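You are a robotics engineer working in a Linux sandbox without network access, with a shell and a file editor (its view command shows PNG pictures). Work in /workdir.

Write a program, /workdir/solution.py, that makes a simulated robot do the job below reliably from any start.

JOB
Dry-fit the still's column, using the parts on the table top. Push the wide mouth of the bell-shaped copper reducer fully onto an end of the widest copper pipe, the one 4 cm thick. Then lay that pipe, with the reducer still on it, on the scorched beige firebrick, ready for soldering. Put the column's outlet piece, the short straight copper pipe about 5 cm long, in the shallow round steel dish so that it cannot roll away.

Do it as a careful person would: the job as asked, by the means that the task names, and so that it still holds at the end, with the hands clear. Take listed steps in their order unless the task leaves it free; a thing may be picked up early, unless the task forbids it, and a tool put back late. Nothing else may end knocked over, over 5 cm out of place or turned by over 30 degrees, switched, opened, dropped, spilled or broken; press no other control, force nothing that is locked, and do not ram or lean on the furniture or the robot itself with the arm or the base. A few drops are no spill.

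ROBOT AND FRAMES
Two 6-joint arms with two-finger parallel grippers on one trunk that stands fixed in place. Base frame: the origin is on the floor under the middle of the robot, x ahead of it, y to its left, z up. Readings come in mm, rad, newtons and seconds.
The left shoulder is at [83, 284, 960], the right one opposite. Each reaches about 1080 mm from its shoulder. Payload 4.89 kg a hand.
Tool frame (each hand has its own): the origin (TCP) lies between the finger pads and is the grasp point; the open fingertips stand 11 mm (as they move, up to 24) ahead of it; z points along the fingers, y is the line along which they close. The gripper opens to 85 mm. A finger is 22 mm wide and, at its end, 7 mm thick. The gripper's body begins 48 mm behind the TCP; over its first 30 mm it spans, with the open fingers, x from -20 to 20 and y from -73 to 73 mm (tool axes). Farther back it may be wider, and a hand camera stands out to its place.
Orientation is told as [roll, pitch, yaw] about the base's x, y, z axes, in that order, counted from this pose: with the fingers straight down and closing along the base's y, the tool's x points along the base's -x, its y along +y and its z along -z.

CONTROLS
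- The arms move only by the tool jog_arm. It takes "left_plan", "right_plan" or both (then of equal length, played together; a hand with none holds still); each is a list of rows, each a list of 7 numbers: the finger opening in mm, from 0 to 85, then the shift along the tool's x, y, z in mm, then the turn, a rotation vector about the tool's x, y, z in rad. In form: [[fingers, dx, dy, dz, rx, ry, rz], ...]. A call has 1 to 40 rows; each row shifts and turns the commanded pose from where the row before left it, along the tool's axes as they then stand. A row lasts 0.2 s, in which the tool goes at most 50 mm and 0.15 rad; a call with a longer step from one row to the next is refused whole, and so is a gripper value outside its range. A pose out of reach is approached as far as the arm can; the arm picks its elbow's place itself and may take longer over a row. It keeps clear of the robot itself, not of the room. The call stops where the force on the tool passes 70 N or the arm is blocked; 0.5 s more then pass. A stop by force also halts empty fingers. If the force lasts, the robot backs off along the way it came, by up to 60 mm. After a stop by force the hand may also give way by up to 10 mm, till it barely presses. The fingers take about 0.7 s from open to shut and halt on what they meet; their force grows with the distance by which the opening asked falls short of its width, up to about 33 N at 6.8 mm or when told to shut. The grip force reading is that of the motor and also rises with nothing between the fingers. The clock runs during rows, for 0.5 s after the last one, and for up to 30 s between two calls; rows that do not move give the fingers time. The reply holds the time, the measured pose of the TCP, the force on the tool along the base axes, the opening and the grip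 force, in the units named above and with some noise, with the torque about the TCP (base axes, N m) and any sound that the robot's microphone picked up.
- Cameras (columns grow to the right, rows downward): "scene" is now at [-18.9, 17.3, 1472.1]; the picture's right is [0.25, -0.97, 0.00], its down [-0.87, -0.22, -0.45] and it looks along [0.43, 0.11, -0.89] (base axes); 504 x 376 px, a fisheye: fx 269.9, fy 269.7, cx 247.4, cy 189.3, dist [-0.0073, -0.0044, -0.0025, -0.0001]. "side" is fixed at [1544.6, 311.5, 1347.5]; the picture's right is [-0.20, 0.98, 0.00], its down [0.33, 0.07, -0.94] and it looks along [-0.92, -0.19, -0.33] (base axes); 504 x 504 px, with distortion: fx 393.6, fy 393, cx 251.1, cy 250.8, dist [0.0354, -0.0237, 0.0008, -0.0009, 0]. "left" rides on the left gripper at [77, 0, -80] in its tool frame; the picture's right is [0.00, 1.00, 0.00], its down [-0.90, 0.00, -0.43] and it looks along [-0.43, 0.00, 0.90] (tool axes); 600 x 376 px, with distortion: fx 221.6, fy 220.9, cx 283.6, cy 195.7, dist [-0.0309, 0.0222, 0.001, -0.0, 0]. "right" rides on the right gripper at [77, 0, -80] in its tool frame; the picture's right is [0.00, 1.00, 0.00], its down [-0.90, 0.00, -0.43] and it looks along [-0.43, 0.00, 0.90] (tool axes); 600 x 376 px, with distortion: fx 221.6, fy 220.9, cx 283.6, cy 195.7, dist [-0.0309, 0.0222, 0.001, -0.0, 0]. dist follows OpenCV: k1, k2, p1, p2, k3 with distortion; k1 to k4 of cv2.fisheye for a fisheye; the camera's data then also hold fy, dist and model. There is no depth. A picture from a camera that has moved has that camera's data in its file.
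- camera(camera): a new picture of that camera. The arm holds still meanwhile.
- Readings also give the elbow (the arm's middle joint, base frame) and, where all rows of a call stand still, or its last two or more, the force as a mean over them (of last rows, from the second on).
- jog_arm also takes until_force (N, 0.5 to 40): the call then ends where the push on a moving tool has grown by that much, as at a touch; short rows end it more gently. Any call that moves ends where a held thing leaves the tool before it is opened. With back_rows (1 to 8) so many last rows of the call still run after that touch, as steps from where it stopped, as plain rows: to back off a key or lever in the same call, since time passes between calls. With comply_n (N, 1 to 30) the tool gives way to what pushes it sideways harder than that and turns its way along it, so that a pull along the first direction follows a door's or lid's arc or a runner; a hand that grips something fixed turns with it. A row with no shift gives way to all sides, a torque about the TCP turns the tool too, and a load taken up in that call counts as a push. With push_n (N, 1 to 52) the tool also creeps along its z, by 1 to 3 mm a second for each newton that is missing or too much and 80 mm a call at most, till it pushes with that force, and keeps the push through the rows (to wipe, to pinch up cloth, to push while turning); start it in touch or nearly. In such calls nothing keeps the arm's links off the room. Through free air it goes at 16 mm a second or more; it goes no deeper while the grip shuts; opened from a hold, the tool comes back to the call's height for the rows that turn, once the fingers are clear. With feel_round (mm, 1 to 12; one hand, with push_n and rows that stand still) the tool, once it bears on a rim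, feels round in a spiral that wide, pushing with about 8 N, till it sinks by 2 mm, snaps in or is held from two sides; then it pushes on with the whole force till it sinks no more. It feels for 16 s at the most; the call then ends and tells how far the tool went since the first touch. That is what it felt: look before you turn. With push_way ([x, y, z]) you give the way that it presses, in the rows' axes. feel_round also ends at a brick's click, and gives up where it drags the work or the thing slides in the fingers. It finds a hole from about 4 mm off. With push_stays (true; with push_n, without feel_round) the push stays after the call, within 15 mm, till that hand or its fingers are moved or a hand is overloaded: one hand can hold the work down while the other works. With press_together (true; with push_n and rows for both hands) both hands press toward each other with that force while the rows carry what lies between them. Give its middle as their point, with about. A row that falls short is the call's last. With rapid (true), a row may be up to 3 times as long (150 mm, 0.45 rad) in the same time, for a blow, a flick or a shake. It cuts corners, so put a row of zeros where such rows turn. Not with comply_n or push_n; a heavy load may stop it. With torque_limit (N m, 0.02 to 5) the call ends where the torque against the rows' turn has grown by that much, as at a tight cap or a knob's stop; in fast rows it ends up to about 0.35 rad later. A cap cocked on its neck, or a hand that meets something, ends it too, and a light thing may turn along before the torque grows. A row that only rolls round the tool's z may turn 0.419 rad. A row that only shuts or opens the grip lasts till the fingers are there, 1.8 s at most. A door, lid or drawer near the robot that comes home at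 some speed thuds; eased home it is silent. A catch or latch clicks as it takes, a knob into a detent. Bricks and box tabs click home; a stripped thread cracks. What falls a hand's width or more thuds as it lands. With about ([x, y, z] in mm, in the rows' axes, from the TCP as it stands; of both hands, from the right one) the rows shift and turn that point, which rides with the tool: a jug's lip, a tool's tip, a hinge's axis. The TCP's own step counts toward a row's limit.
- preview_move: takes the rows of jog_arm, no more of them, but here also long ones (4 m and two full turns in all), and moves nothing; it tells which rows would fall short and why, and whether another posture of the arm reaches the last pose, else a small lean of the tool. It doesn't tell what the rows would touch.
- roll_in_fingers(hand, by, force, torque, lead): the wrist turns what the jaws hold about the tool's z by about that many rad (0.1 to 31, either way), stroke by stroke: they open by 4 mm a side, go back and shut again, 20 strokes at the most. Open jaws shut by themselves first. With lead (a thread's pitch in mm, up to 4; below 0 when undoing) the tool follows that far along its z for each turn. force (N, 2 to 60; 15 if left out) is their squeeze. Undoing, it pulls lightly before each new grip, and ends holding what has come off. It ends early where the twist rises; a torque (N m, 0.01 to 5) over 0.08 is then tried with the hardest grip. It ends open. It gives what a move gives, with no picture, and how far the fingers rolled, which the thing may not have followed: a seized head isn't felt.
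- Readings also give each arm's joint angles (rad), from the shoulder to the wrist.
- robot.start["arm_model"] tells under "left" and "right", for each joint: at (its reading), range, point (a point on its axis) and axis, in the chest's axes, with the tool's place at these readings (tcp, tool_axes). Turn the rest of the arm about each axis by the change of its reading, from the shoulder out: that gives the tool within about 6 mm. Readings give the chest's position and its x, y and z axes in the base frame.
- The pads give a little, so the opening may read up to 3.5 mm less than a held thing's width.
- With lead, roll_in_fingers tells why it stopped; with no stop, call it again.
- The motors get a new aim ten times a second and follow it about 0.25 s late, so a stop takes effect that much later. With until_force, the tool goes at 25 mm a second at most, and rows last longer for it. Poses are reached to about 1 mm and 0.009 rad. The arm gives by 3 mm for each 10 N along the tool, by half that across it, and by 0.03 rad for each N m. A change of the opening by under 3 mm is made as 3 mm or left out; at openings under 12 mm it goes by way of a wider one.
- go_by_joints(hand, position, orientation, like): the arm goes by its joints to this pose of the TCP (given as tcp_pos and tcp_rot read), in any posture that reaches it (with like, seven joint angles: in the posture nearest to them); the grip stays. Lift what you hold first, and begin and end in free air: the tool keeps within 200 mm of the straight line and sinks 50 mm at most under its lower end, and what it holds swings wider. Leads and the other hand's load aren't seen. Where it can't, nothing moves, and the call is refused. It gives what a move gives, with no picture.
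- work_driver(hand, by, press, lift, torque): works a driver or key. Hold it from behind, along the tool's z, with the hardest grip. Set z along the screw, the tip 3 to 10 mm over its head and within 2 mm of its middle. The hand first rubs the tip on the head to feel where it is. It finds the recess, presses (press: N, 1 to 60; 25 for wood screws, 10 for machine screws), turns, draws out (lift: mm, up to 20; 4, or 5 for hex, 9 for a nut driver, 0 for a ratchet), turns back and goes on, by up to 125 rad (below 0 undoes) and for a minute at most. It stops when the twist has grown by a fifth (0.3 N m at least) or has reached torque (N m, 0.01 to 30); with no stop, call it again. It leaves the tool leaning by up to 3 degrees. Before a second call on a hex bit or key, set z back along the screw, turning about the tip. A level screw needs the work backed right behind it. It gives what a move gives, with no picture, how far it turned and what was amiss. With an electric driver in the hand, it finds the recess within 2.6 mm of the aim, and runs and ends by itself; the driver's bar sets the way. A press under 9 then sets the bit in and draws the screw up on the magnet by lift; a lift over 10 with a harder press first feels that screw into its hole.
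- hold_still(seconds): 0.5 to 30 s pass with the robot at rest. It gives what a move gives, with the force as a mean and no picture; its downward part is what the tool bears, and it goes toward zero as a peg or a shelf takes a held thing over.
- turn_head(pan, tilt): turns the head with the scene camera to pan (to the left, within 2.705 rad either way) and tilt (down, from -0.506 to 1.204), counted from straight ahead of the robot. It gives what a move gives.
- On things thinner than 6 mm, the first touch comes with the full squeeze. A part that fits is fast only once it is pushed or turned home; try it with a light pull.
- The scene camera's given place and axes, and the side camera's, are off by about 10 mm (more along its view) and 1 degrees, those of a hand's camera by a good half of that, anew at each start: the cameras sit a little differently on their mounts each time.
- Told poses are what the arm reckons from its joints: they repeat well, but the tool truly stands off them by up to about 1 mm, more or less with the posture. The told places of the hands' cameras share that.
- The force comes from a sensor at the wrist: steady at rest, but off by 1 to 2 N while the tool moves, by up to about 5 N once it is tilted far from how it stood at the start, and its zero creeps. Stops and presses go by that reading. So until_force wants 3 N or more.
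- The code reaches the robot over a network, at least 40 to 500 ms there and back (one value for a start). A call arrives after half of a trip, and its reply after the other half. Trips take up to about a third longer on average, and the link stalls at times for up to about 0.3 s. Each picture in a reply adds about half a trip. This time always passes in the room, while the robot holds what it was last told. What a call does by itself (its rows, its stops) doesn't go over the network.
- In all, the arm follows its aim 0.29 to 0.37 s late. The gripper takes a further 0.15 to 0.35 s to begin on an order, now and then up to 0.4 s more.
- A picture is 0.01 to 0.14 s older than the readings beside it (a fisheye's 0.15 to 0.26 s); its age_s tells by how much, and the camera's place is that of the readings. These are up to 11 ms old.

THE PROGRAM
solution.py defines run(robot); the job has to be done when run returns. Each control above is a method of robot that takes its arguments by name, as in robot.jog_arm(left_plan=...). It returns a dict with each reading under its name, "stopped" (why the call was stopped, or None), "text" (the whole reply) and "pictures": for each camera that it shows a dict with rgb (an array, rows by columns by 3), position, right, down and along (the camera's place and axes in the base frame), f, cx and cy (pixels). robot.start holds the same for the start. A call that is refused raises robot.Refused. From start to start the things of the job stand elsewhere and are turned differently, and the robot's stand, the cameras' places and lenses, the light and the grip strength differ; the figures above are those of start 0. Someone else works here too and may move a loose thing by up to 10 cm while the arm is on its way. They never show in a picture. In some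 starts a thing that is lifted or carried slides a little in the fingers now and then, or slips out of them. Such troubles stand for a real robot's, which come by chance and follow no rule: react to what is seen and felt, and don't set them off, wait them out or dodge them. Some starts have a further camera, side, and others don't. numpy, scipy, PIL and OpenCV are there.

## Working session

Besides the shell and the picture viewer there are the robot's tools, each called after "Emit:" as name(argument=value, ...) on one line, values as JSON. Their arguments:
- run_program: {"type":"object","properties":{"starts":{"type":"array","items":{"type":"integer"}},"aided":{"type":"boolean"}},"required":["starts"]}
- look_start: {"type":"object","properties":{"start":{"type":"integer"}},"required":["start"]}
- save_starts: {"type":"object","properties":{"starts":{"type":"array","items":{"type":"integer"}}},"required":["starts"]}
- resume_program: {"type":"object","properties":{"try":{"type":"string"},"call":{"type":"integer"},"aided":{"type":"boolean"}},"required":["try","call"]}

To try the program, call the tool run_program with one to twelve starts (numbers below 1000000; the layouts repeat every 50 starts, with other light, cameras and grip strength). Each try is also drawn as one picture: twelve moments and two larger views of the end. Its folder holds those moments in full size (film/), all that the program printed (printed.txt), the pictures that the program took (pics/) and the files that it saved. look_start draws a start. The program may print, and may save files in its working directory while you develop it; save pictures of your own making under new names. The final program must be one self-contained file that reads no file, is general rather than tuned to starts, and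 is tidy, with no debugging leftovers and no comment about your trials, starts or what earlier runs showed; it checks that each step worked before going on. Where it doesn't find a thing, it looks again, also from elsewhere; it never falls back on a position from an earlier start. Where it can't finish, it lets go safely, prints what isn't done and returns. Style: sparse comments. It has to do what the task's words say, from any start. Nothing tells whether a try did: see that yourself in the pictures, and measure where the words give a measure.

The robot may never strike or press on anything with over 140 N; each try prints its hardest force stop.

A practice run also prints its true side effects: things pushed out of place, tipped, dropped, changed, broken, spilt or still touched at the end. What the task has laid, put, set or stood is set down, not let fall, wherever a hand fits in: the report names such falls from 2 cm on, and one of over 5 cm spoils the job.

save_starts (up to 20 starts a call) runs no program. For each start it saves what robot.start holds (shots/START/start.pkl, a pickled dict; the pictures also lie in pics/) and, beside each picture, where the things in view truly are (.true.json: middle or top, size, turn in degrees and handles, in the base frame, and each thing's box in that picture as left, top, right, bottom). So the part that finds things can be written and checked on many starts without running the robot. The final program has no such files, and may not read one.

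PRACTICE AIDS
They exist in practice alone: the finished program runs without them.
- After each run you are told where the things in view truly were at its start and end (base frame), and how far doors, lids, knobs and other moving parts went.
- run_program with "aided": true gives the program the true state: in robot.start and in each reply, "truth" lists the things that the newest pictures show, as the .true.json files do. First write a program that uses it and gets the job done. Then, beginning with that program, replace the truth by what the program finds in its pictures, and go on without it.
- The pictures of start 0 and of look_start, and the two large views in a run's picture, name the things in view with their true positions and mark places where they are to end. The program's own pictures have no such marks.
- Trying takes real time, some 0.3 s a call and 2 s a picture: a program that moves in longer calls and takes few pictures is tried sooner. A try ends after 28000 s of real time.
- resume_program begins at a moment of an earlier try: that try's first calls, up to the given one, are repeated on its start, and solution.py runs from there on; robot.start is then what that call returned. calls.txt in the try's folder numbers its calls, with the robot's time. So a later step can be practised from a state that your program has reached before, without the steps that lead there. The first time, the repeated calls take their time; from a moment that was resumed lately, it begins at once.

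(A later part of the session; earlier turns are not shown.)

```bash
        return Rot.from_euler('xyz', self.read('tcp_rot')).as_matrix() @ upright(0)

    @property
    def gap(self):
        return float(self.read('finger_gap'))

    @property
    def force(self):
        return self.read('wrist_force')

    def heading(self, position):
        """The yaw of the hand at which the last joint is in the middle of its range."""
        x, y, _ = position - self.shoulder
        return np.arctan2(y, x) + 0.2 * self.side

    def wound(self, position, yaw):
        middle = self.heading(position)
        return middle + wrap(yaw - middle)

    def workable(self, position, yaw):
        middle = self.heading(position)
        return np.clip(self.wound(position, yaw), middle - WINDING, middle + WINDING)

    def yaw(self, axes=None):
        x, y, _ = (self.axes if axes is None else axes)[:, 1]
        return np.arctan2(-x, y)

    def strain(self, position, axes):
        """How far the wrist would stand beyond its reach."""
        return np.linalg.norm(position - WRIST * axes[:, 2] - self.shoulder) - REACH

    def drawn_in(self, position, axes):
        outward = unit((position - self.shoulder) * [1, 1, 0])
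        return position - 1.15 * max(self.strain(position, axes), 0) * outward

    def leaned_in(self, position, axes):
        pivot = np.cross(unit((position - self.shoulder) * [1, 1, 0]), UP)
        for angle in np.arange(0, 0.4, 0.02):
            leaned = Rot.from_rotvec(angle * pivot).as_matrix() @ axes
            if self.strain(position, leaned) <= 0:
                return leaned
        raise Trouble(f'{np.round(position)} is out of reach of the {self.name} arm')

    def rows_to(self, position, axes, step):
        here, facing = self.position, self.axes
        yaws = self.wound(here, self.yaw(facing)), self.wound(position, self.yaw(axes))
        tilts = [Rot.from_euler('z', -yaw) * Rot.from_matrix(a) for yaw, a in zip(yaws, (facing, axes))]
        swing, nod = yaws[1] - yaws[0], (tilts[1] * tilts[0].inv()).as_rotvec()
        count = int(max(np.linalg.norm(position - here) / step, (abs(swing) + np.linalg.norm(nod)) / 0.11)) + 1
        rows = []
        for t in np.arange(1, count + 1) / count:
            then = (Rot.from_euler('z', yaws[0] + t * swing) * Rot.from_rotvec(t * nod) * tilts[0]).as_matrix()
            rows.append([*(position - here) @ facing / count, *Rot.from_matrix(facing.T @ then).as_rotvec()])
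            facing = then
        return rows

    def move(self, position, axes=None, within=10., step=None):
        axes = self.axes if axes is None else axes
        for _ in range(3):
            self.body.jog({self: self.rows_to(position, axes, step or (25 if self.load else 40))})
            miss = max(np.linalg.norm(position - self.position), 150 * Rot.from_matrix(self.axes.T @ axes).magnitude())
            if miss < within:
                return
        if miss > max(within, 4):
            raise Trouble(f'the {self.name} hand fell {miss:.0f} mm short')

    def shift(self, offset, step=10):
        self.body.jog({self: self.rows_to(self.position + offset, self.axes, step)})

    def feel_to(self, position, force):
        """Goes slowly toward a place; tells whether something was met on the way."""
        return self.body.jog({self: self.rows_to(position, self.axes, 3)}, until_force=force)

    def press(self, force, way, rows, about=None):
        options = {} if about is None else {'about': about.tolist()}
        self.body.jog({self: rows}, push_n=force, push_way=(way @ self.axes).tolist(), **options)

    def grip(self, opening):
        self.opening = opening
        self.body.jog({self: [STILL]})

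    def rest(self):
        self.body.jog({self: [STILL] * 2})
        return self.force

    def take(self, thing):
        self.load = thing
        self.hold = pose_of((thing.pose[:3] - self.position) @ self.axes, axis_of(thing.pose) @ self.axes)

    def load_pose(self):
        return pose_of(self.position + self.axes @ self.hold[:3], self.axes @ axis_of(self.hold))

    def placing(self, pose):
        """The hand's position and axes that give its load this pose, with the jaws closing level."""
        axes = frame(axis_of(pose), UP) @ frame(axis_of(self.hold), -UP).T
        return pose[:3] - axes @ self.hold[:3], axes

    def has_lost_load(self, stop):
        return self.load is not None and (self.gap < 4 or ('left the tool' in stop and f'{self.name} hand' in stop))

    def let_go(self, fell=False):
        thing, self.load = self.load, None
        thing.pose = pose_of(self.position + self.axes @ self.hold[:3], self.axes @ axis_of(self.hold))
        thing.fell = fell
        return thing

    def shoot(self):
        picture = self.body.call('camera', camera=self.name)['pictures'][self.name]
        hulls = gripper_hulls(self.gap) + ([self.load.hull(self.hold)] if self.load else [])
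        return *undistort(picture), self.position, self.axes, hulls

    def room_view(self, shot):
        rgb, lens, position, axes, hulls = shot
        return View(rgb, lens, position + axes @ self.mount[0], axes @ self.mount[1], [position + h @ axes.T for h in hulls])

    def hand_view(self, shot):
        return View(*shot[:2], *self.mount)

    def look(self):
        return self.room_view(self.shoot())

    def calibrate(self, shots):
        self.mount = true_mount(View(np.mean([shot[0] for shot in shots], 0), shots[0][1], *self.told_mount))

    def see_load(self, shots):
        """Measures how the load sits between the fingers; tells whether it is held well."""
        views, shape = [self.hand_view(shot) for shot in shots], self.load.held
        lengthwise = np.arange(-9, 10, 1.5) if isinstance(self.load, Reducer) else [0]
        poses = self.hold * [1, 0, 1, 1, 1] + grid(lengthwise, [0], np.arange(-10, 15, 1.5), [0], np.arange(-0.36, 0.37, 0.04))
        poses[:, 3] = np.pi * np.round(poses[:, 3] / np.pi)
        best = poses[np.argmax(match(views, shape, poses))]
        spread = np.array([1. if len(lengthwise) > 1 else 0, 0.7, 1, 0.01, 0.03])
        best = refine(views, shape, best, spread, (1, 0))
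        if match(views, shape, best)[0] < 0.2:
            return False
        self.hold = best
        return self.gap > self.load.width - 4
E
cat > src/d_job.py <<'E'


# ---------------------------------------------------------------- the job

CRUISE, CLEARANCE = 170., 54.       # over the table: a free hand's TCP, a load's underside
PIPE_LEAN, REDUCER_LEAN = 0.26, 0.12
HOOK = np.radians(18)
GIVE = 0.62                         # mm that the two arms together give for each newton between them


def nearest_way(pose, yaw):
    return pose if np.cos(pose[3] - yaw) >= 0 else turned_round(pose)


def distance_to_axis(point, pose, reach):
    offset, axis = point - pose[:3], axis_of(pose)
    return np.linalg.norm(offset - np.clip(offset @ axis, -reach, reach) * axis)


class Job:
    def __init__(self, robot):
        self.body = Body(robot)
        self.pipe, self.reducer, self.column = Pipe(), Reducer(), Column()
        self.outlet, self.brick, self.dish = Outlet(), Brick(), Dish()
        self.table = min(arm.position[2] for arm in self.body.arms) - CRUISE
        self.origins = {}
        self.joined = False
        self.laid = set()
        self.holder = self.fitter = self.station = None

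    # ---- finding things

    def sweep(self, xs, z):
        """Pictures from both free hands, row by row."""
        shots = {arm: [] for arm in self.body.arms if not arm.load}
        for arm in shots:
            self.rise(arm)
            arm.opening = 85.
        for row, x in enumerate(xs):
            for y in (150, -150)[::1 if row % 2 else -1]:
                self.body.jog({arm: arm.rows_to(np.array([x, 300 * arm.side + y, z]), upright(0), 45) for arm in shots})
                for arm in shots:
                    shots[arm].append(arm.shoot())
        return shots

    @staticmethod
    def room_views(shots):
        return [arm.room_view(shot) for arm in shots for shot in shots[arm]]

    def survey(self):
        top = self.table + CRUISE
        shots = self.sweep([450], top)
        for arm in shots:
            arm.calibrate(shots[arm])
        self.table = table_height(self.room_views(shots), np.arange(600, top - 100, 6))
        for arm, more in self.sweep([600, 780][::-1], self.table + 190).items():
            shots[arm] += more
            arm.calibrate(shots[arm])
        views = self.room_views(shots)
        self.table = table_height(views, self.table + np.arange(-9, 10, 1.5))
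        for thing in (self.pipe, self.reducer, self.outlet, self.brick, self.dish):
            thing.pose = thing.search(views, self.table)[0][1]

    def arm_for(self, thing):
        return self.body.left if thing.pose[1] > 0 else self.body.right

    def facing(self, arm, thing, pose):
        """The hand's yaw for looking at a thing and for grasping it."""
        if abs(pose[4]) > 1:
            return arm.yaw() if arm.load else arm.heading(pose[:3])
        if thing is self.reducer:
            return arm.workable(pose[:3], pose[3] + np.pi)
        if thing is self.outlet:
            return nearest_way(pose, arm.heading(pose[:3]))[3]
        return nearest_way(pose, arm.yaw() if arm.load else -arm.side * np.pi / 4)[3]

    def inspect(self, arm, thing, pose, stands):
        yaw = self.facing(arm, thing, pose)
        centre, level = pose[:3], upright(yaw)
        if thing is self.column:
            centre = shifted(pose, 20)[:3] - 20 * direction(yaw)
        axes = Rot.from_euler('z', yaw - arm.yaw()).as_matrix() @ arm.axes if arm.load else level
        near_side = 1 if (arm.position - centre) @ level[:, 1] > 0 else -1
        views = []
        for ahead, aside, height in stands:
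            self.travel(arm, arm.drawn_in(centre + level @ [-ahead, near_side * aside, -height], axes), axes)
            views.append(arm.look())
        return views

    def guesses(self, arm, thing):
        """Where a thing may be: where it was, then around there, then anywhere on the table."""
        last = thing.pose.copy()
        if thing.fell:
            last[2], last[4] = self.table + thing.rests[0][0], 0
        else:
            yield last
        lifts = (0, 14, 32) if thing.width else (0,)
        height = thing.stands[-1][2] if arm.load else self.table + CRUISE - last[2]
        around = [(ahead, aside, height) for ahead, aside in ((-60, 90), (120, 90), (120, -90), (-60, -90))]
        views = self.inspect(arm, thing, last, around)
        yield from [pose for _, pose in thing.search(views, self.table, last[:2] - 260, last[:2] + 260, lifts)[:2]]
        if not arm.load:
            views = self.room_views(self.sweep([450, 600, 780], self.table + 190))
            yield from [pose for _, pose in thing.search(views, self.table, lifts=lifts)[:4]]

    def locate(self, arm, thing):
        """Finds a thing anew from close by, and returns the views that show it."""
        for guess in self.guesses(arm, thing):
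            for _ in range(3):
                views = self.inspect(arm, thing, guess, thing.stands)
                certainty, pose = thing.settle(views, guess, self.table)
                if certainty < thing.sure:
                    lifts = (0, max(guess[2] - self.table - thing.rests[0][0], 0))
                    certainty, pose = thing.search(views, self.table, guess[:2] - 140, guess[:2] + 140, lifts)[0]
                if certainty < 0.7 * thing.sure:
                    break
                aimed = np.linalg.norm(pose[:3] - guess[:3]) < 25
                guess = pose
                if aimed and certainty >= thing.sure:
                    thing.pose, thing.fell = pose, False
                    return views
        raise Trouble(f'the {thing.name} was not found')

    @staticmethod
    def still_there(arm, thing):
        views = [arm.look()]
        pose = refine(views, thing.fine, thing.pose, np.array(thing.spread) / 2, (1,), np.array([2, 2, 2, 0.05, 0.05]))
        return match(views, thing.fine, pose)[0] > 0.24 and np.linalg.norm(pose[:3] - thing.pose[:3]) < 6

    # ---- moving things

    def safe_height(self, arm):
        if not arm.load:
            return self.table + CRUISE
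        return self.table + CLEARANCE + arm.load.width / 2 + arm.position[2] - arm.load_pose()[2]

    def rise(self, arm):
        position, height = arm.position, self.safe_height(arm)
        if position[2] < height - 8:
            if not arm.load and position[2] < height - 90:
                arm.shift(70 * UP, 20)
            arm.move(arm.drawn_in(np.r_[position[:2], height], arm.axes))

    def travel(self, arm, position, axes, within=10.):
        """Goes to a pose, by way of a safe height if it is far."""
        turn = Rot.from_matrix(arm.axes.T @ axes).magnitude()
        if np.linalg.norm((position - arm.position)[:2]) > (10 if arm.load else 190) or turn > 0.6:
            self.rise(arm)
            if position[2] < self.safe_height(arm) - 8:
                arm.move(arm.drawn_in(np.r_[position[:2], self.safe_height(arm)], axes), axes)
        arm.move(position, axes, within)

    def carry(self, arm, pose, within=10.):
        self.travel(arm, *arm.placing(pose), within)

    def park(self, arm):
        if not arm.load:
            arm.opening = max(arm.opening, arm.gap)
            self.travel(arm, np.array([540, 430 * arm.side, self.table + CRUISE + 20]), upright(0))

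    def grasp_for(self, arm, thing):
        """The hand's position and axes for taking a thing, with the pads' ends clear of what it lies on."""
        pose = thing.pose
        yaw = self.facing(arm, thing, pose)
        if thing is self.reducer and pose[4] < -1:
            position, lean = pose[:3] - 6 * UP, -0.5
        elif thing is self.reducer:
            position, lean = shifted(pose, 17)[:3] + 2 * UP, pose[4] - REDUCER_LEAN
        elif thing is self.outlet:
            position, lean = pose[:3] + (fingertip(thing.width) - 5.3) * UP, 0
        elif thing is self.pipe:
            position, lean = shifted(pose, 9)[:3] + 5 * UP, -PIPE_LEAN - pose[4]
        else:
            position, lean = shifted(pose, thing.balance)[:3] + 4 * UP, -nearest_way(pose, yaw)[4]
        return position, arm.leaned_in(position + 45 * UP, upright(yaw, lean))

    def pick(self, arm, thing):
        for room in (16, 12, 9, 9):
            self.locate(arm, thing)
            if thing.either_way:
                thing.pose = nearest_way(thing.pose, self.facing(arm, thing, thing.pose))
            position, axes = self.grasp_for(arm, thing)
            arm.opening = thing.width + room
            self.travel(arm, position + 45 * UP, axes, 1.5)
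            if not self.still_there(arm, thing):
                continue
            if not arm.feel_to(position, 5) and self.still_there(arm, thing) and self.lift(arm, thing):
                return
            arm.shift(55 * UP, 15)
        raise Trouble(f'the {thing.name} could not be picked up')

    def lift(self, arm, thing):
        """Shuts the fingers and lifts; lets go again unless the thing is held, and held near its balance."""
        opening = arm.opening
        arm.unladen, twist = arm.rest(), arm.read('ft_torque')
        arm.grip(0)
        if abs(arm.gap - thing.width + 0.5) < 3:
            self.origins[thing] = thing.pose
            arm.take(thing)
            arm.shift(10 * UP, 5)
            if abs((arm.read('ft_torque') - twist) @ arm.axes[:, 1]) < 0.2:
                self.rise(arm)
                return True
            arm.shift(-10 * UP, 5)
            arm.let_go()
        arm.grip(opening)
        return False

    def set_down(self, arm, pose):
        """Lowers the load until what is under it bears it, then lets go and withdraws."""
        thing = arm.load
        self.carry(arm, pose + np.r_[14 * UP, 0, 0], 3)
        borne = arm.rest()[2]
        if not arm.feel_to(arm.position - 36 * UP, 3.5):
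            raise Trouble(f'nothing took the weight of the {thing.name}')
        for _ in range(6):
            if thing.weight < 2 or arm.rest()[2] - borne > 0.6 * thing.weight:
                break
            arm.shift(-1.5 * UP)
        arm.let_go()
        arm.grip(thing.width + 16)
        arm.shift(60 * UP, 15)

    def put_back(self, arm):
        if arm.load:
            self.set_down(arm, self.origins[arm.load])

    # ---- the joint

    def finger_room(self, arm, thing, other):
        position, axes = self.grasp_for(arm, thing)
        fingers = [position + way * (thing.width / 2 + 14) * axes[:, 1] for way in (-1, 1)]
        return min(distance_to_axis(finger, other.pose, other.reach) for finger in fingers) - other.width / 2

    def hold_pipe_end_at(self, x, y):
        way = self.fitter.side
        self.carry(self.holder, np.array([x, y - way * PIPE_HALF, self.table + CLEARANCE + PIPE_R, way * np.pi / 2, 0]), 4)

    def take_pipe(self):
        if self.fitter.load:
            pose = self.fitter.load_pose()
            self.carry(self.fitter, np.r_[pose[0], self.pipe.pose[1] + 300 * self.fitter.side, pose[2:]])
        else:
            self.park(self.fitter)
        self.pick(self.holder, self.pipe)

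    def take_reducer(self):
        if self.holder.load:
            way = self.fitter.side
            self.hold_pipe_end_at(self.station[0], way * min(way * self.station[1], way * self.reducer.pose[1] - 170))
        else:
            self.park(self.holder)
        self.pick(self.fitter, self.reducer)
        if self.origins[self.reducer][4] < -1:
            self.tip_over()

    def tip_over(self):
        """Lays a reducer that stood on its mouth on its side."""
        arm, pose = self.fitter, self.origins[self.reducer]
        arm.move(np.r_[pose[:2], self.table + 60], upright(arm.yaw(), 0.5))
        arm.feel_to(arm.position - 45 * UP, 3.5)
        arm.let_go(fell=True)
        arm.grip(self.reducer.width + 20)
        arm.shift(60 * UP, 15)

    def bring_mouth(self, mouth, out, within=10.):
        self.fitter.move(*self.fitter.placing(pose_of(mouth + REDUCER_HALF * out, -out)), within)

    def find_pipe_end(self, views):
        """The middle of the held pipe's free end, and the way out of it."""
        pose = self.holder.load_pose()
        axes, end = frame(axis_of(pose), UP), shifted(pose, PIPE_HALF)[:3]

        def ends(errors):
            middles = pose[:3] + errors[:, 3:] @ axes[:, 1:].T
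            return pose_of(end + errors[:, :3] @ axes.T, end + errors[:, :3] @ axes.T - middles)

        def merit(errors, level):
            return match(views, PIPE_END, ends(errors), level) - 0.01 * ((errors[:, 3:] / 2.5) ** 2).sum(1)

        errors = grid(range(-20, 21, 2), range(-12, 13, 2), range(-26, 27, 2), [0], [0])
        error = errors[np.argmax(merit(errors, 2))]
        for level, spread in ((2, 1.5), (1, 0.8), (0, 0.5)):
            error = climb(lambda tried: merit(tried, level), error, spread * np.array([1, 1, 1, 2, 2]))
        found = ends(error[None])[0]
        if match(views, PIPE_END, found)[0] < 0.28:
            raise Trouble('the end of the held pipe was not found')
        self.pipe.pose = shifted(found, -PIPE_HALF)
        self.holder.take(self.pipe)
        return found[:3], axis_of(found)

    def line_up(self):
        """Shows the reducer to the pipe's end from both sides and from straight ahead, and measures both."""
        holder, fitter = self.holder, self.fitter
        for arm in (holder, fitter):
            if not arm.see_load([arm.shoot()]) or arm.hold[2] > 14:
                self.put_back(arm)
                raise Trouble(f'the {arm.name} hand had a poor hold')
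        pose = holder.load_pose()
        end, out = shifted(pose, PIPE_HALF)[:3], axis_of(pose)
        across = unit(np.cross(out, UP))
        across *= np.sign((fitter.position - end) @ across)
        self.carry(fitter, pose_of(end + (50 + REDUCER_HALF) * out + 35 * across + 8 * UP, -out))
        views = [fitter.look()]
        self.bring_mouth(end + 50 * out - 35 * across + 8 * UP, out)
        views.append(fitter.look())
        end, out = self.find_pipe_end(views)
        self.bring_mouth(end + 32 * out, out)
        shot = fitter.shoot()
        if not fitter.see_load([shot]):
            raise Trouble('the reducer was not seen in the fingers')
        return self.find_pipe_end(views + [fitter.room_view(shot)] * 2)

    def depth(self, end, out):
        return (end - shifted(self.fitter.load_pose(), REDUCER_HALF)[:3]) @ out

    def hook_on(self, end, out, side):
        """Starts the mouth on the pipe: slanted, one lip past the rim and drawn against it, then swung straight."""
        arm = self.fitter
        across = side * unit(np.cross(out, UP))
        swing = HOOK * np.cross(across, out)
        slant = Rot.from_rotvec(swing)
        for depth in (-12, -1):
            mouth = end - PIPE_R * across + slant.apply((PIPE_R - 6) * across - depth * out)
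            self.bring_mouth(mouth, slant.apply(out), 1.2)
        free, mouth = arm.rest(), shifted(arm.hold, REDUCER_HALF)[:3]
        arm.press(4, -out, [STILL] * 7, mouth)
        arm.press(4, -out, [[*across @ arm.axes * 10 / 14, 0, 0, 0]] * 14 + [STILL] * 4, mouth)
        arm.press(5, -out, [[*across @ arm.axes * -3 / 16, *-swing @ arm.axes / 16]] * 16 + [STILL] * 6, mouth)
        if self.depth(end, out) > 6:
            arm.press(8, -out, [STILL] * 10)
        if self.depth(end, out) < 16:
            return False
        strain = arm.force - free
        arm.shift(0.7 * (strain - (strain @ out) * out).clip(-4, 4))
        return True

    def push_home(self, end, out, free):
        """Pushes harder step by step until the joint snaps, then tries it with a light pull."""
        arm = self.fitter
        for force in (16, 23, 26, 30):
            arm.press(force, -out, [STILL] * 9)
            pushed = (arm.force - free) @ out
            if self.body.snapped or self.depth(end, out) > SOCKET + GIVE * pushed + 3:
                break
        arm.shift(GIVE * pushed * out, 4)
        depth = self.depth(end, out)
        arm.shift(GIVE * 6 * out, 2)
        pulled = (free - arm.rest()) @ out
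        arm.shift(-GIVE * max(pulled, 0) * out, 2)
        return pulled > 3 and (self.body.snapped or (pushed > 25 and depth > SOCKET - 3))

    def fit_reducer(self):
        holder, fitter = self.holder, self.fitter
        self.hold_pipe_end_at(*self.station)
        for side, lift in ((1, 0), (-1, 0), (1, 2.5), (-1, -2.5)):
            end, out = self.line_up()
            free = fitter.rest()
            self.body.snapped = False
            try:
                self.joined = self.hook_on(end + lift * UP, out, side * fitter.side) and self.push_home(end, out, free)
            finally:
                if fitter.load and not self.joined:
                    fitter.shift(max(self.depth(end, out) + 25, 0) * out, 4)
            if self.joined:
                holder.load, self.origins[self.column] = self.column, self.origins[self.pipe]
                fitter.let_go()
                fitter.grip(self.reducer.width + 18)
                fitter.shift(30 * out + 65 * UP, 15)
                return
        for arm in (fitter, holder):
            self.put_back(arm)
            self.park(arm)
        raise Trouble('the reducer would not go onto the pipe')

    # ---- the three steps

    def join(self):
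        if self.holder is None:
            self.holder = self.arm_for(self.brick)
            self.fitter = self.body.left if self.holder is self.body.right else self.body.right
            y = self.reducer.pose[1] - 170 * self.fitter.side
            self.station = min(self.pipe.pose[0], 720), np.clip(y, -90, 90)
        while not (self.holder.load and self.fitter.load):
            crowded = not (self.holder.load or self.fitter.load) and (
                self.finger_room(self.holder, self.pipe, self.reducer)
                < min(15, self.finger_room(self.fitter, self.reducer, self.pipe)))
            if self.holder.load or crowded:
                self.take_reducer()
            else:
                self.take_pipe()
        self.fit_reducer()

    def lay_column(self):
        arm = self.holder
        self.park(self.fitter)
        if self.column not in self.laid:
            if not arm.load:
                self.pick(arm, self.column)
            self.locate(arm, self.brick)
            arm.see_load([arm.shoot()])
            target = shifted(nearest_way(self.brick.pose, arm.load_pose()[3]), 3)
            self.set_down(arm, target + np.r_[(BRICK_HALF[2] + PIPE_R) * UP, 0, 0])
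            self.laid.add(self.column)
        views = self.locate(arm, self.column)
        certainty, brick = self.brick.settle(views, self.brick.pose, self.table)
        brick = brick if certainty > self.brick.sure else self.brick.pose
        along, across, height = (self.column.pose[:3] - brick[:3]) @ frame(axis_of(brick), UP)
        if abs(along) > 45 or abs(across) > 32 or abs(height - BRICK_HALF[2] - PIPE_R) > 8:
            self.laid.remove(self.column)
            raise Trouble('the pipe does not lie well on the firebrick')

    def stow_outlet(self):
        arm = self.arm_for(self.dish)
        for other in self.body.arms:
            if other is not arm:
                self.park(other)
        if self.outlet not in self.laid:
            if not arm.load:
                self.pick(arm, self.outlet)
            self.locate(arm, self.dish)
            self.set_down(arm, np.r_[self.dish.pose[:3] + (DISH_FLOOR + OUTLET_R) * UP, arm.load_pose()[3], 0])
            self.laid.add(self.outlet)
        self.locate(arm, self.outlet)
        x, y, z = self.outlet.pose[:3] - self.dish.pose[:3]
        if np.hypot(x, y) > 50 or z > DISH_FLOOR + OUTLET_R + 8:
            self.laid.remove(self.outlet)
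            raise Trouble('the short pipe does not lie in the dish')

    # ---- running

    def free_hands(self):
        for arm in self.body.arms:
            try:
                self.put_back(arm)
            except Trouble:
                if arm.load:
                    self.retry(lambda: arm.feel_to(np.r_[arm.position[:2], self.table], 4), 1)
                    arm.load = None
                    self.retry(lambda: arm.grip(min(arm.gap + 20, 85)), 1)
            self.retry(lambda: self.park(arm), 2)

    @staticmethod
    def retry(step, tries):
        """Runs a step until it works; returns what went wrong last, if it never did."""
        reason = None
        for _ in range(tries):
            try:
                step()
                return None
            except Trouble as trouble:
                reason = str(trouble)
        return reason

    def run(self):
        steps = (('push the reducer onto the wide pipe', self.join),
                 ('lay the pipe with the reducer on the firebrick', self.lay_column),
                 ('put the short pipe in the dish', self.stow_outlet))
        blind = self.retry(self.survey, 2)
        undone = []
        for words, step in steps:
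            if blind or (step == self.lay_column and not self.joined):
                reason = blind or 'the reducer is not on the pipe'
            else:
                reason = self.retry(step, 6)
            if reason:
                undone.append(f'Not done: {words} ({reason}).')
                self.free_hands()
        self.free_hands()
        print('\n'.join(undone) or 'Done.')


def run(robot):
    Job(robot).run()
E
cat > src/z_dev.py <<'E'


# ---- dev harness
import pickle, time, traceback, functools
LOG = open('log.txt', 'w'); REC = []; BODY = []
np.set_printoptions(suppress=True, precision=1, linewidth=200)
def _f(x):
    if isinstance(x, (Thing, Arm)): return x.name
    if isinstance(x, np.ndarray) and x.shape == (5,): return str(np.round(np.r_[x[:3], np.degrees(x[3:])], 1).tolist())
    if isinstance(x, np.ndarray) and x.size <= 3: return str(np.round(x, 2).tolist())
    if isinstance(x, (float, np.floating)): return f'{x:.2f}'
    if isinstance(x, (tuple, list)): return '(' + ','.join(_f(v) for v in x[:2]) + ')'
    if isinstance(x, (bool, np.bool_, int, str)) or x is None: return str(x)
    return '.'
def say(*a):
    print(f"{BODY[0].state['time']:6.1f} {time.process_time():5.0f}", *a, file=LOG, flush=True)
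def _trace(cls, name, extra=None, args=True):
    raw = cls.__dict__[name]; fn = raw.__func__ if isinstance(raw, staticmethod) else raw
    @functools.wraps(fn)
    def w(*a, **k):
        try: r = fn(*a, **k)
        except Trouble as t:
            if not getattr(t, 'said', 0): t.said = 1; say('TROUBLE in', name, t); print('TROUBLE', BODY[0].state['time'], name, str(t)[:90])
            raise
        say(name, *[_f(v) for v in a if args and _f(v) not in ('.', '(.,.)', '(.)')], '->', _f(r), extra(*a) if extra else '')
        return r
    setattr(cls, name, staticmethod(w) if isinstance(raw, staticmethod) else w)
_init = Body.__init__
def _i(self, robot): BODY.append(self); _init(self, robot)
Body.__init__ = _i
_shoot = Arm.shoot
def _s(self):
    s = _shoot(self)
    REC.append(dict(cam=self.name, t=self.body.state['time'], rgb=np.clip(s[0], 0, 255).astype(np.uint8), rest=s[1:], mount=self.mount, truth=self.body.state.get('truth')))
    say('  shot', len(REC) - 1, self.name, _f(self.position)); return s
Arm.shoot = _s
_call = Body.call
def _c(self, control, **a):
    try: return _call(self, control, **a)
    finally:
        for l in self.state['text'].split('\n'):
            if l.startswith('heard'): say(l)
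        if control == 'jog_arm' and self.state.get('stopped'): say('stop', self.state['stopped'][:70])
Body.call = _c
_trace(Thing, 'search', args=False, extra=lambda s, *a: s.name)
_trace(Job, 'survey', lambda s: f'table {s.table} mounts {[_f(a.mount[0]) for a in s.body.arms]}')
_trace(Job, 'locate', lambda s, a, t: _f(t.pose))
_cert = Thing.settle
def _st(self, views, pose, table, levels=(2, 1, 0)):
    c, p = _cert(self, views, pose, table, levels)
    if len(levels) == 3: say('settle', self.name, _f(c), _f(p), [round(float(match(views, q, p)[0]), 2) for q in [self.fine] + self.parts])
    return c, p
Thing.settle = _st
for _n in ('still_there', 'find_pipe_end', 'line_up', 'hook_on', 'push_home', 'pick', 'set_down', 'put_back', 'join', 'lay_column', 'stow_outlet', 'finger_room', 'tip_over'): _trace(Job, _n)
_trace(Job, 'lift', lambda s, a, t: f"gap {a.gap} gf {a.read('gripper_force')} F {_f(a.force)} T {_f(a.read('ft_torque'))}")
_trace(Arm, 'see_load', lambda a, s: _f(a.hold))
_trace(Arm, 'feel_to', lambda a, *r: f'{_f(a.position)} F {_f(a.force)}')
_trace(Arm, 'press', lambda a, *r: f'{_f(a.position)} F {_f(a.force)}', False)
_trace(Arm, 'rest', None)
_trace(Job, 'depth', None, False)
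def run(robot):
    job = Job(robot)
    try: job.run()
    except Exception: traceback.print_exc(limit=-3)
    pickle.dump(REC, open('rec.pkl', 'wb'))
E
cat > build.sh <<'E'
#!/bin/bash
cd /workdir
cat src/a_vision.py src/b_things.py src/c_arms.py src/d_job.py > core.py
if [ "$1" = final ]; then cp core.py solution.py; else cat core.py src/z_dev.py $1 > solution.py; fi
python3 -c "import core"
E
chmod +x build.sh && ./build.sh && python3 - <<'E'
import core,numpy as np,lib0
print(np.abs(core.upright(.3,.2)-lib0.down(.3,.2)).max())
E
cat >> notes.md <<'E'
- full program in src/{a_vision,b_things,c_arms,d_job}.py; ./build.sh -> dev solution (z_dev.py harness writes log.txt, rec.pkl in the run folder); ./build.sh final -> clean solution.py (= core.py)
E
```

```text
2.220446049250313e-16
```

```bash
cd /workdir && ls && cat build.sh && wc -l src/* && cat src/a_vision.py
```

```text
build.sh
caltruth.py
core.py
dat.py
ex1.py
ex2.py
ex3.py
ex4.py
ex5.py
ex6.py
ex7.py
ex8.py
fing.py
fing2.py
fing3.py
kinds.py
lib0.py
lib1.py
mont.py
pics
pp.py
runs
shapes.py
shots
solution.py
src
start0
t1.py
t2.py
t3.py
t4.py
t5.py
t6.py
tmp
vis.py
#!/bin/bash
cd /workdir
cat src/a_vision.py src/b_things.py src/c_arms.py src/d_job.py > core.py
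if [ "$1" = final ]; then cp core.py solution.py; else cat core.py src/z_dev.py $1 > solution.py; fi
python3 -c "import core"
  295 src/a_vision.py
  182 src/b_things.py
  200 src/c_arms.py
  474 src/d_job.py
   65 src/z_dev.py
 1216 total
"""Dry-fits the still's column: reducer onto the wide pipe, pipe onto the firebrick, outlet piece into the dish.

Things are found by matching their outlines to the edges in several pictures of the hand cameras.
A pose is (x, y, z, yaw, rise): a thing's middle and the way its axis points. Units: mm, rad, N.
"""
import cv2
import numpy as np
from scipy.spatial.transform import Rotation as Rot

UP = np.array([0., 0., 1.])
F32 = np.float32
BLURS = (0.6, 1.3, 2.6, 5.0)
RANDOM = np.random.default_rng(0)


class Trouble(Exception):
    """A step did not work out."""


# ---------------------------------------------------------------- geometry

def unit(vector):
    return vector / np.maximum(np.linalg.norm(vector, axis=-1, keepdims=True), 1e-9)


def wrap(angle):
    return (angle + np.pi) % (2 * np.pi) - np.pi


def direction(yaw, rise=0.):
    yaw, rise = np.broadcast_arrays(yaw, rise)
    return np.stack([np.cos(yaw) * np.cos(rise), np.sin(yaw) * np.cos(rise), np.sin(rise)], -1)


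def axis_of(pose):
    return direction(pose[..., 3], pose[..., 4])


def pose_of(centre, axis):
    x, y, z = np.moveaxis(unit(axis), -1, 0)
    return np.concatenate([centre, np.stack([np.arctan2(y, x), np.arcsin(np.clip(z, -1, 1))], -1)], -1)


def shifted(pose, distance):
    return pose + np.r_[distance * axis_of(pose), 0, 0]


def turned_round(pose):
    return pose_of(pose[:3], -axis_of(pose))


def frame(axis, up):
    side = unit(np.cross(up, axis))
    return np.c_[axis, side, np.cross(axis, side)]


def upright(yaw, lean=0.):
    """Tool axes, fingers down, the camera behind; a positive lean raises the camera's side."""
    return Rot.from_euler('yz', [lean, yaw]).as_matrix() @ np.diag([-1., 1., -1.])


def grid(*ranges):
    return np.stack(np.meshgrid(*ranges, indexing='ij'), -1).reshape(-1, len(ranges)).astype(float)


def climb(merit, start, spread, rounds=8, count=140):
    """Cross-entropy search for the highest merit near the start."""
    best, spread = np.array(start, float), np.asarray(spread, float)
    root = np.eye(len(best))
    for _ in range(rounds):
        steps = RANDOM.standard_normal((count, len(best))) @ root.T
        steps[0] = 0
        elite = steps[np.argsort(-merit(best + steps * spread))[:count // 7]]
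        best = best + elite.mean(0) * spread
        root = np.linalg.cholesky(0.45 * root @ root.T + 0.55 * elite.T @ elite / len(elite) + 1e-9 * np.eye(len(best)))
    return best


# ---------------------------------------------------------------- pictures

def blur(image, sigma):
    return cv2.GaussianBlur(image, (0, 0), sigma)


def undistort(picture):
    lens = np.array([[picture['f'], 0, picture['cx']], [0, picture.get('fy', picture['f']), picture['cy']], [0, 0, 1]])
    rgb = np.ascontiguousarray(picture['rgb'], dtype=F32)
    distortion = np.array(picture.get('dist', np.zeros(5)), float)
    maps = cv2.initUndistortRectifyMap(lens, distortion, None, lens, rgb.shape[1::-1], cv2.CV_32FC1)
    return cv2.remap(rgb, *maps, cv2.INTER_CUBIC, borderMode=cv2.BORDER_REPLICATE), lens


def edge_field(rgb):
    """Thin edges as a double-angle vector field, nearly independent of their contrast."""
    smooth = blur(rgb, 0.8)
    grey = smooth.mean(2, keepdims=True)
    smooth = grey + 1.8 * (smooth - grey)
    gx, gy = (cv2.Sobel(smooth, cv2.CV_32F, i, 1 - i) / 8 for i in (1, 0))
    xx, yy, xy = (gx * gx).mean(2), (gy * gy).mean(2), (gx * gy).mean(2)
    power = xx + yy + 1e-6
    size = np.sqrt(power)
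    around = blur(size, 2.0)
    ridge = np.clip((size - 0.9 * around) / (0.5 * around + 1.2), 0, 1)
    return np.dstack([(xx - yy) / power * ridge, 2 * xy / power * ridge])


class View:
    """An undistorted picture with its camera's place; hulls are convex things that block the sight."""

    def __init__(self, rgb, lens, position, axes, hulls=()):
        self.rgb, self.lens, self.position, self.axes = rgb, lens, position, axes
        self.free = np.zeros(rgb.shape[:2], F32)
        self.free[4:-4, 4:-4] = 1
        for hull in hulls:
            hull = hull[self.local(hull)[:, 2] > 20]
            if len(hull) > 2:
                cv2.fillConvexPoly(self.free, cv2.convexHull(np.round(self.project(hull)).astype(np.int32)), 0)
        self.edges = edge_field(rgb) * self.free[..., None]
        self.fields = {}

    def field(self, level):
        if level not in self.fields:
            edges = blur(self.edges, BLURS[level]) * np.hypot(1, 1.1 * BLURS[level])
            edges /= np.sqrt(0.6 + (edges ** 2).sum(2, keepdims=True))
            self.fields[level] = np.dstack([edges * self.free[..., None], self.free]).astype(F32)
        return self.fields[level]

    def local(self, points):
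        return (points - self.position) @ self.axes

    def pixels(self, x, y, z):
        (fx, _, cx), (_, fy, cy), _ = self.lens.tolist()
        ahead = np.maximum(z, 20)
        return np.where(z > 20, fx * x / ahead + cx, -9), fy * y / ahead + cy

    def project(self, points):
        return np.stack(self.pixels(*np.moveaxis(self.local(points), -1, 0)), -1)

    def covers(self, points, size):
        x, y, z = self.local(points).T
        height, width = self.free.shape
        return ((z > -size) & (x * x + y * y + z * z < (450 + size) ** 2)
                & (np.abs(x) < 0.5 * width / self.lens[0, 0] * z + 1.7 * size)
                & (np.abs(y) < 0.5 * height / self.lens[1, 1] * z + 1.4 * size))

    def evidence(self, points, tangents, level):
        """How well edges run along the tangents at the points (camera's axes), and which points are in sight."""
        (x, y, z), (tx, ty, tz) = points, tangents
        u, v = (np.clip(w, -9, 9e3).astype(F32) for w in self.pixels(x, y, z))
        got = cv2.remap(self.field(level), u, v, cv2.INTER_LINEAR)
        du, dv = tx * z - x * tz, ty * z - y * tz
        return (got[..., 0] * (dv * dv - du * du) - 2 * got[..., 1] * du * dv) / (du * du + dv * dv + 1e-6), got[..., 2]


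def table_height(views, heights):
    """The level at which the views, laid flat, agree best."""
    x, y = np.meshgrid(np.arange(300, 1100, 3.), np.arange(-800, 800, 3.))
    details = []
    for view in views:
        detail = blur(view.rgb, 1.2) - blur(view.rgb, 3.5)
        details.append(detail * (blur(view.free, 3) ** 6 / np.sqrt(blur((detail ** 2).sum(2), 5) + 9))[..., None])

    def agreement(z):
        places = np.dstack([x, y, np.full_like(x, z)])
        flats = [cv2.remap(detail, np.clip(view.project(places), -9, 9e3).astype(F32), None, cv2.INTER_LINEAR)
                 for view, detail in zip(views, details)]
        return (sum(flats) ** 2).sum() / sum((flat ** 2).sum() + 1e-6 for flat in flats)

    return max(heights, key=agreement)


# ---------------------------------------------------------------- outlines

class Turned:
    """Outline of a body of revolution: sides (s0, r0, s1, r1, weight) and rims (s, r, facing, weight)."""

    def __init__(self, spacing, sides=(), rims=()):
        rows = []
        for s0, r0, s1, r1, weight in sides:
            count = max(1, round(abs(s1 - s0) / spacing))
            for t, side in grid((np.arange(count) + 0.5) / count, (-1, 1)):
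                rows.append((s0 + t * (s1 - s0), r0 + t * (r1 - r0), (r1 - r0) / (s1 - s0), side, weight))
        self.sides = np.array(rows, F32).reshape(-1, 5).T
        rows = []
        for s, r, facing, weight in rims:
            angles = np.linspace(0, 2 * np.pi, 2 * max(3, round(np.pi * r / spacing)), endpoint=False)
            rows += [(s, r, np.cos(angle), np.sin(angle), facing, weight) for angle in angles]
        self.rims = np.array(rows, F32).reshape(-1, 6).T
        self.size = max(np.hypot(*part[:2]).max(initial=0) for part in (self.sides, self.rims))

    def outline(self, centre, axis, _up):
        along = -(centre * axis).sum(1, keepdims=True)
        toward = -centre - along * axis
        away = np.linalg.norm(toward, axis=1, keepdims=True) + 1e-3
        axis, near, aside = (w.T[..., None] for w in (axis, toward / away, np.cross(axis, toward / away)))
        s, r, slope, side, weight = self.sides
        cos = (r + slope * (along - s)) / away
        out = cos * near + side * np.sqrt(np.maximum(1 - cos * cos, 0)) * aside
        limbs = s * axis + r * out, axis + slope * out, weight * (np.abs(cos) < 1)
        s, r, cos, sin, facing, weight = self.rims
        seen = (facing * (along - s) > 0) | (cos * away > r)
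        rings = s * axis + r * cos * near + r * sin * aside, cos * aside - sin * near, weight * seen
        points, tangents, weights = (np.concatenate(pair, -1) for pair in zip(limbs, rings))
        return points + centre.T[..., None], tangents, weights


class Wire:
    """Outline of straight edges, each a pair of points (along the axis, across it, up)."""

    def __init__(self, spacing, edges):
        points, tangents = [], []
        for a, b in np.array(edges, float):
            count = max(2, round(np.linalg.norm(b - a) / spacing))
            points += [a + (b - a) * (i + 0.5) / count for i in range(count)]
            tangents += [unit(b - a)] * count
        self.points, self.tangents = np.array(points, F32).T, np.array(tangents, F32).T
        self.size = np.linalg.norm(self.points, axis=0).max()

    def outline(self, centre, axis, up):
        axes = np.stack([axis, np.cross(up, axis), np.broadcast_to(up, axis.shape)], -1)
        points, tangents = (np.moveaxis(axes @ w, 1, 0) for w in (self.points, self.tangents))
        return points + centre.T[..., None], tangents, np.ones(points.shape[1:], F32)


def match(views, shape, poses, level=1):
    """Share of the outline that the views bear out; edges at points of negative weight count against it."""
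    poses = np.atleast_2d(poses)
    centres, axes = poses[:, :3], axis_of(poses)
    found, seen, whole = np.zeros((3, len(poses)))
    for view in views:
        near = np.nonzero(view.covers(centres, shape.size))[0]
        for first in range(0, len(near), 2000):
            some = near[first:first + 2000]
            local = view.local(centres[some]), axes[some] @ view.axes, UP @ view.axes
            points, tangents, weights = shape.outline(*(w.astype(F32) for w in local))
            edge, free = view.evidence(points, tangents, level)
            found[some] += (np.where(weights < 0, np.maximum(edge, 0), edge) * weights).sum(1)
            weights = np.maximum(weights, 0)
            seen[some] += (free * weights).sum(1)
            whole[some] = np.maximum(whole[some], weights.sum(1))
    return found / (seen + 0.5 * whole + 1e-6)


def refine(views, shape, start, spread, levels=(2, 1, 0), doubt=np.inf, lowest=-np.inf):
    """The pose near the start that fits best; the lowest height keeps it off its mirror image."""
    def merit(poses, level):
        cost = 0.01 * (((poses - start) / doubt) ** 2).sum(1) + 0.1 * np.maximum(lowest - poses[:, 2], 0)
        return match(views, shape, poses, level) - cost

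    pose = start
    for i, level in enumerate(levels):
        pose = climb(lambda poses: merit(poses, level), pose, np.array(spread) * 0.5 ** i)
    return pose


# ---------------------------------------------------------------- the gripper as its own camera sees it

# Edges of one fully open finger and of the palm, in the tool's frame.
HALF_GRIPPER = np.array([
    ((11, 43.5, 7.2), (11, 48.4, 7.2)), ((11, 49.1, -25), (11, 49.1, 5)), ((-11, 42.7, -26), (-11, 42.7, 5)),
    ((8, 42.6, 10.1), (-8, 42.6, 10.1)), ((11, 44.1, -25), (11, 44.1, 5)), ((11, 44, -26.8), (11, 48.4, -26.8)),
    ((9, 54.2, -25), (9, 54.2, -7)), ((13.5, 7.5, -50.2), (13.5, 13.7, -50.2)),
    ((13.5, 1, -51.8), (13.5, 6, -50.5)), ((13.5, 14.3, -50.7), (13.5, 14.3, -52.7))])
GRIPPER = Wire(1, np.r_[HALF_GRIPPER, HALF_GRIPPER * [1, -1, 1]])


def true_mount(view):
    """A hand camera's place and axes in the tool's frame, corrected by where it sees the open fingers."""
    points, tangents = view.local(GRIPPER.points.T).T, view.axes.T @ GRIPPER.tangents

    def merit(fixes, level):
        back = Rot.from_rotvec(-fixes[:, 3:]).as_matrix()
        seen = (np.moveaxis(back @ w, 1, 0) for w in (points - fixes[:, :3, None], tangents))
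        return view.evidence(*seen, level)[0].mean(1) - 0.004 * ((fixes[:, 3:] / 0.007) ** 2).sum(1)

    fixes = grid(range(-22, 23, 2), range(-22, 23, 2), range(-24, 25, 3), [0], [0], [0])
    fix = fixes[np.argmax(merit(fixes, 2))]
    for level, scale in ((2, 1), (1, 0.6), (0, 0.4)):
        fix = climb(lambda tried: merit(tried, level), fix, scale * np.array([1.5, 1.5, 2, 0.008, 0.008, 0.008]), 15)
    if merit(fix[None], 0)[0] < 0.35:
        return view.position, view.axes
    return view.position + view.axes @ fix[:3], view.axes @ Rot.from_rotvec(fix[3:]).as_matrix()


def fingertip(gap):
    """How far the fingertips stand ahead of the TCP at this opening."""
    return 24.3 - 13.3 * (max(gap, 0) / 85) ** 2.1


def gripper_hulls(gap):
    half, tip = gap / 2, fingertip(gap)
    finger = [grid((-12, 12), (half - 0.5, half + 8), (tip - 38, tip + 0.5)),
              grid((-10, 10), (half + 2, half + 13), (tip - 40, tip - 9)),
              np.r_[grid((-17, 17), (half + 1, half + 32), (tip - 40, tip - 50)), grid((-19, 19), (8, 58), [-75])]]
    return [grid((-20, 20), (-40, 40), (-51, -70))] + [hull * [1, side, 1] for hull in finger for side in (-1, 1)]
```

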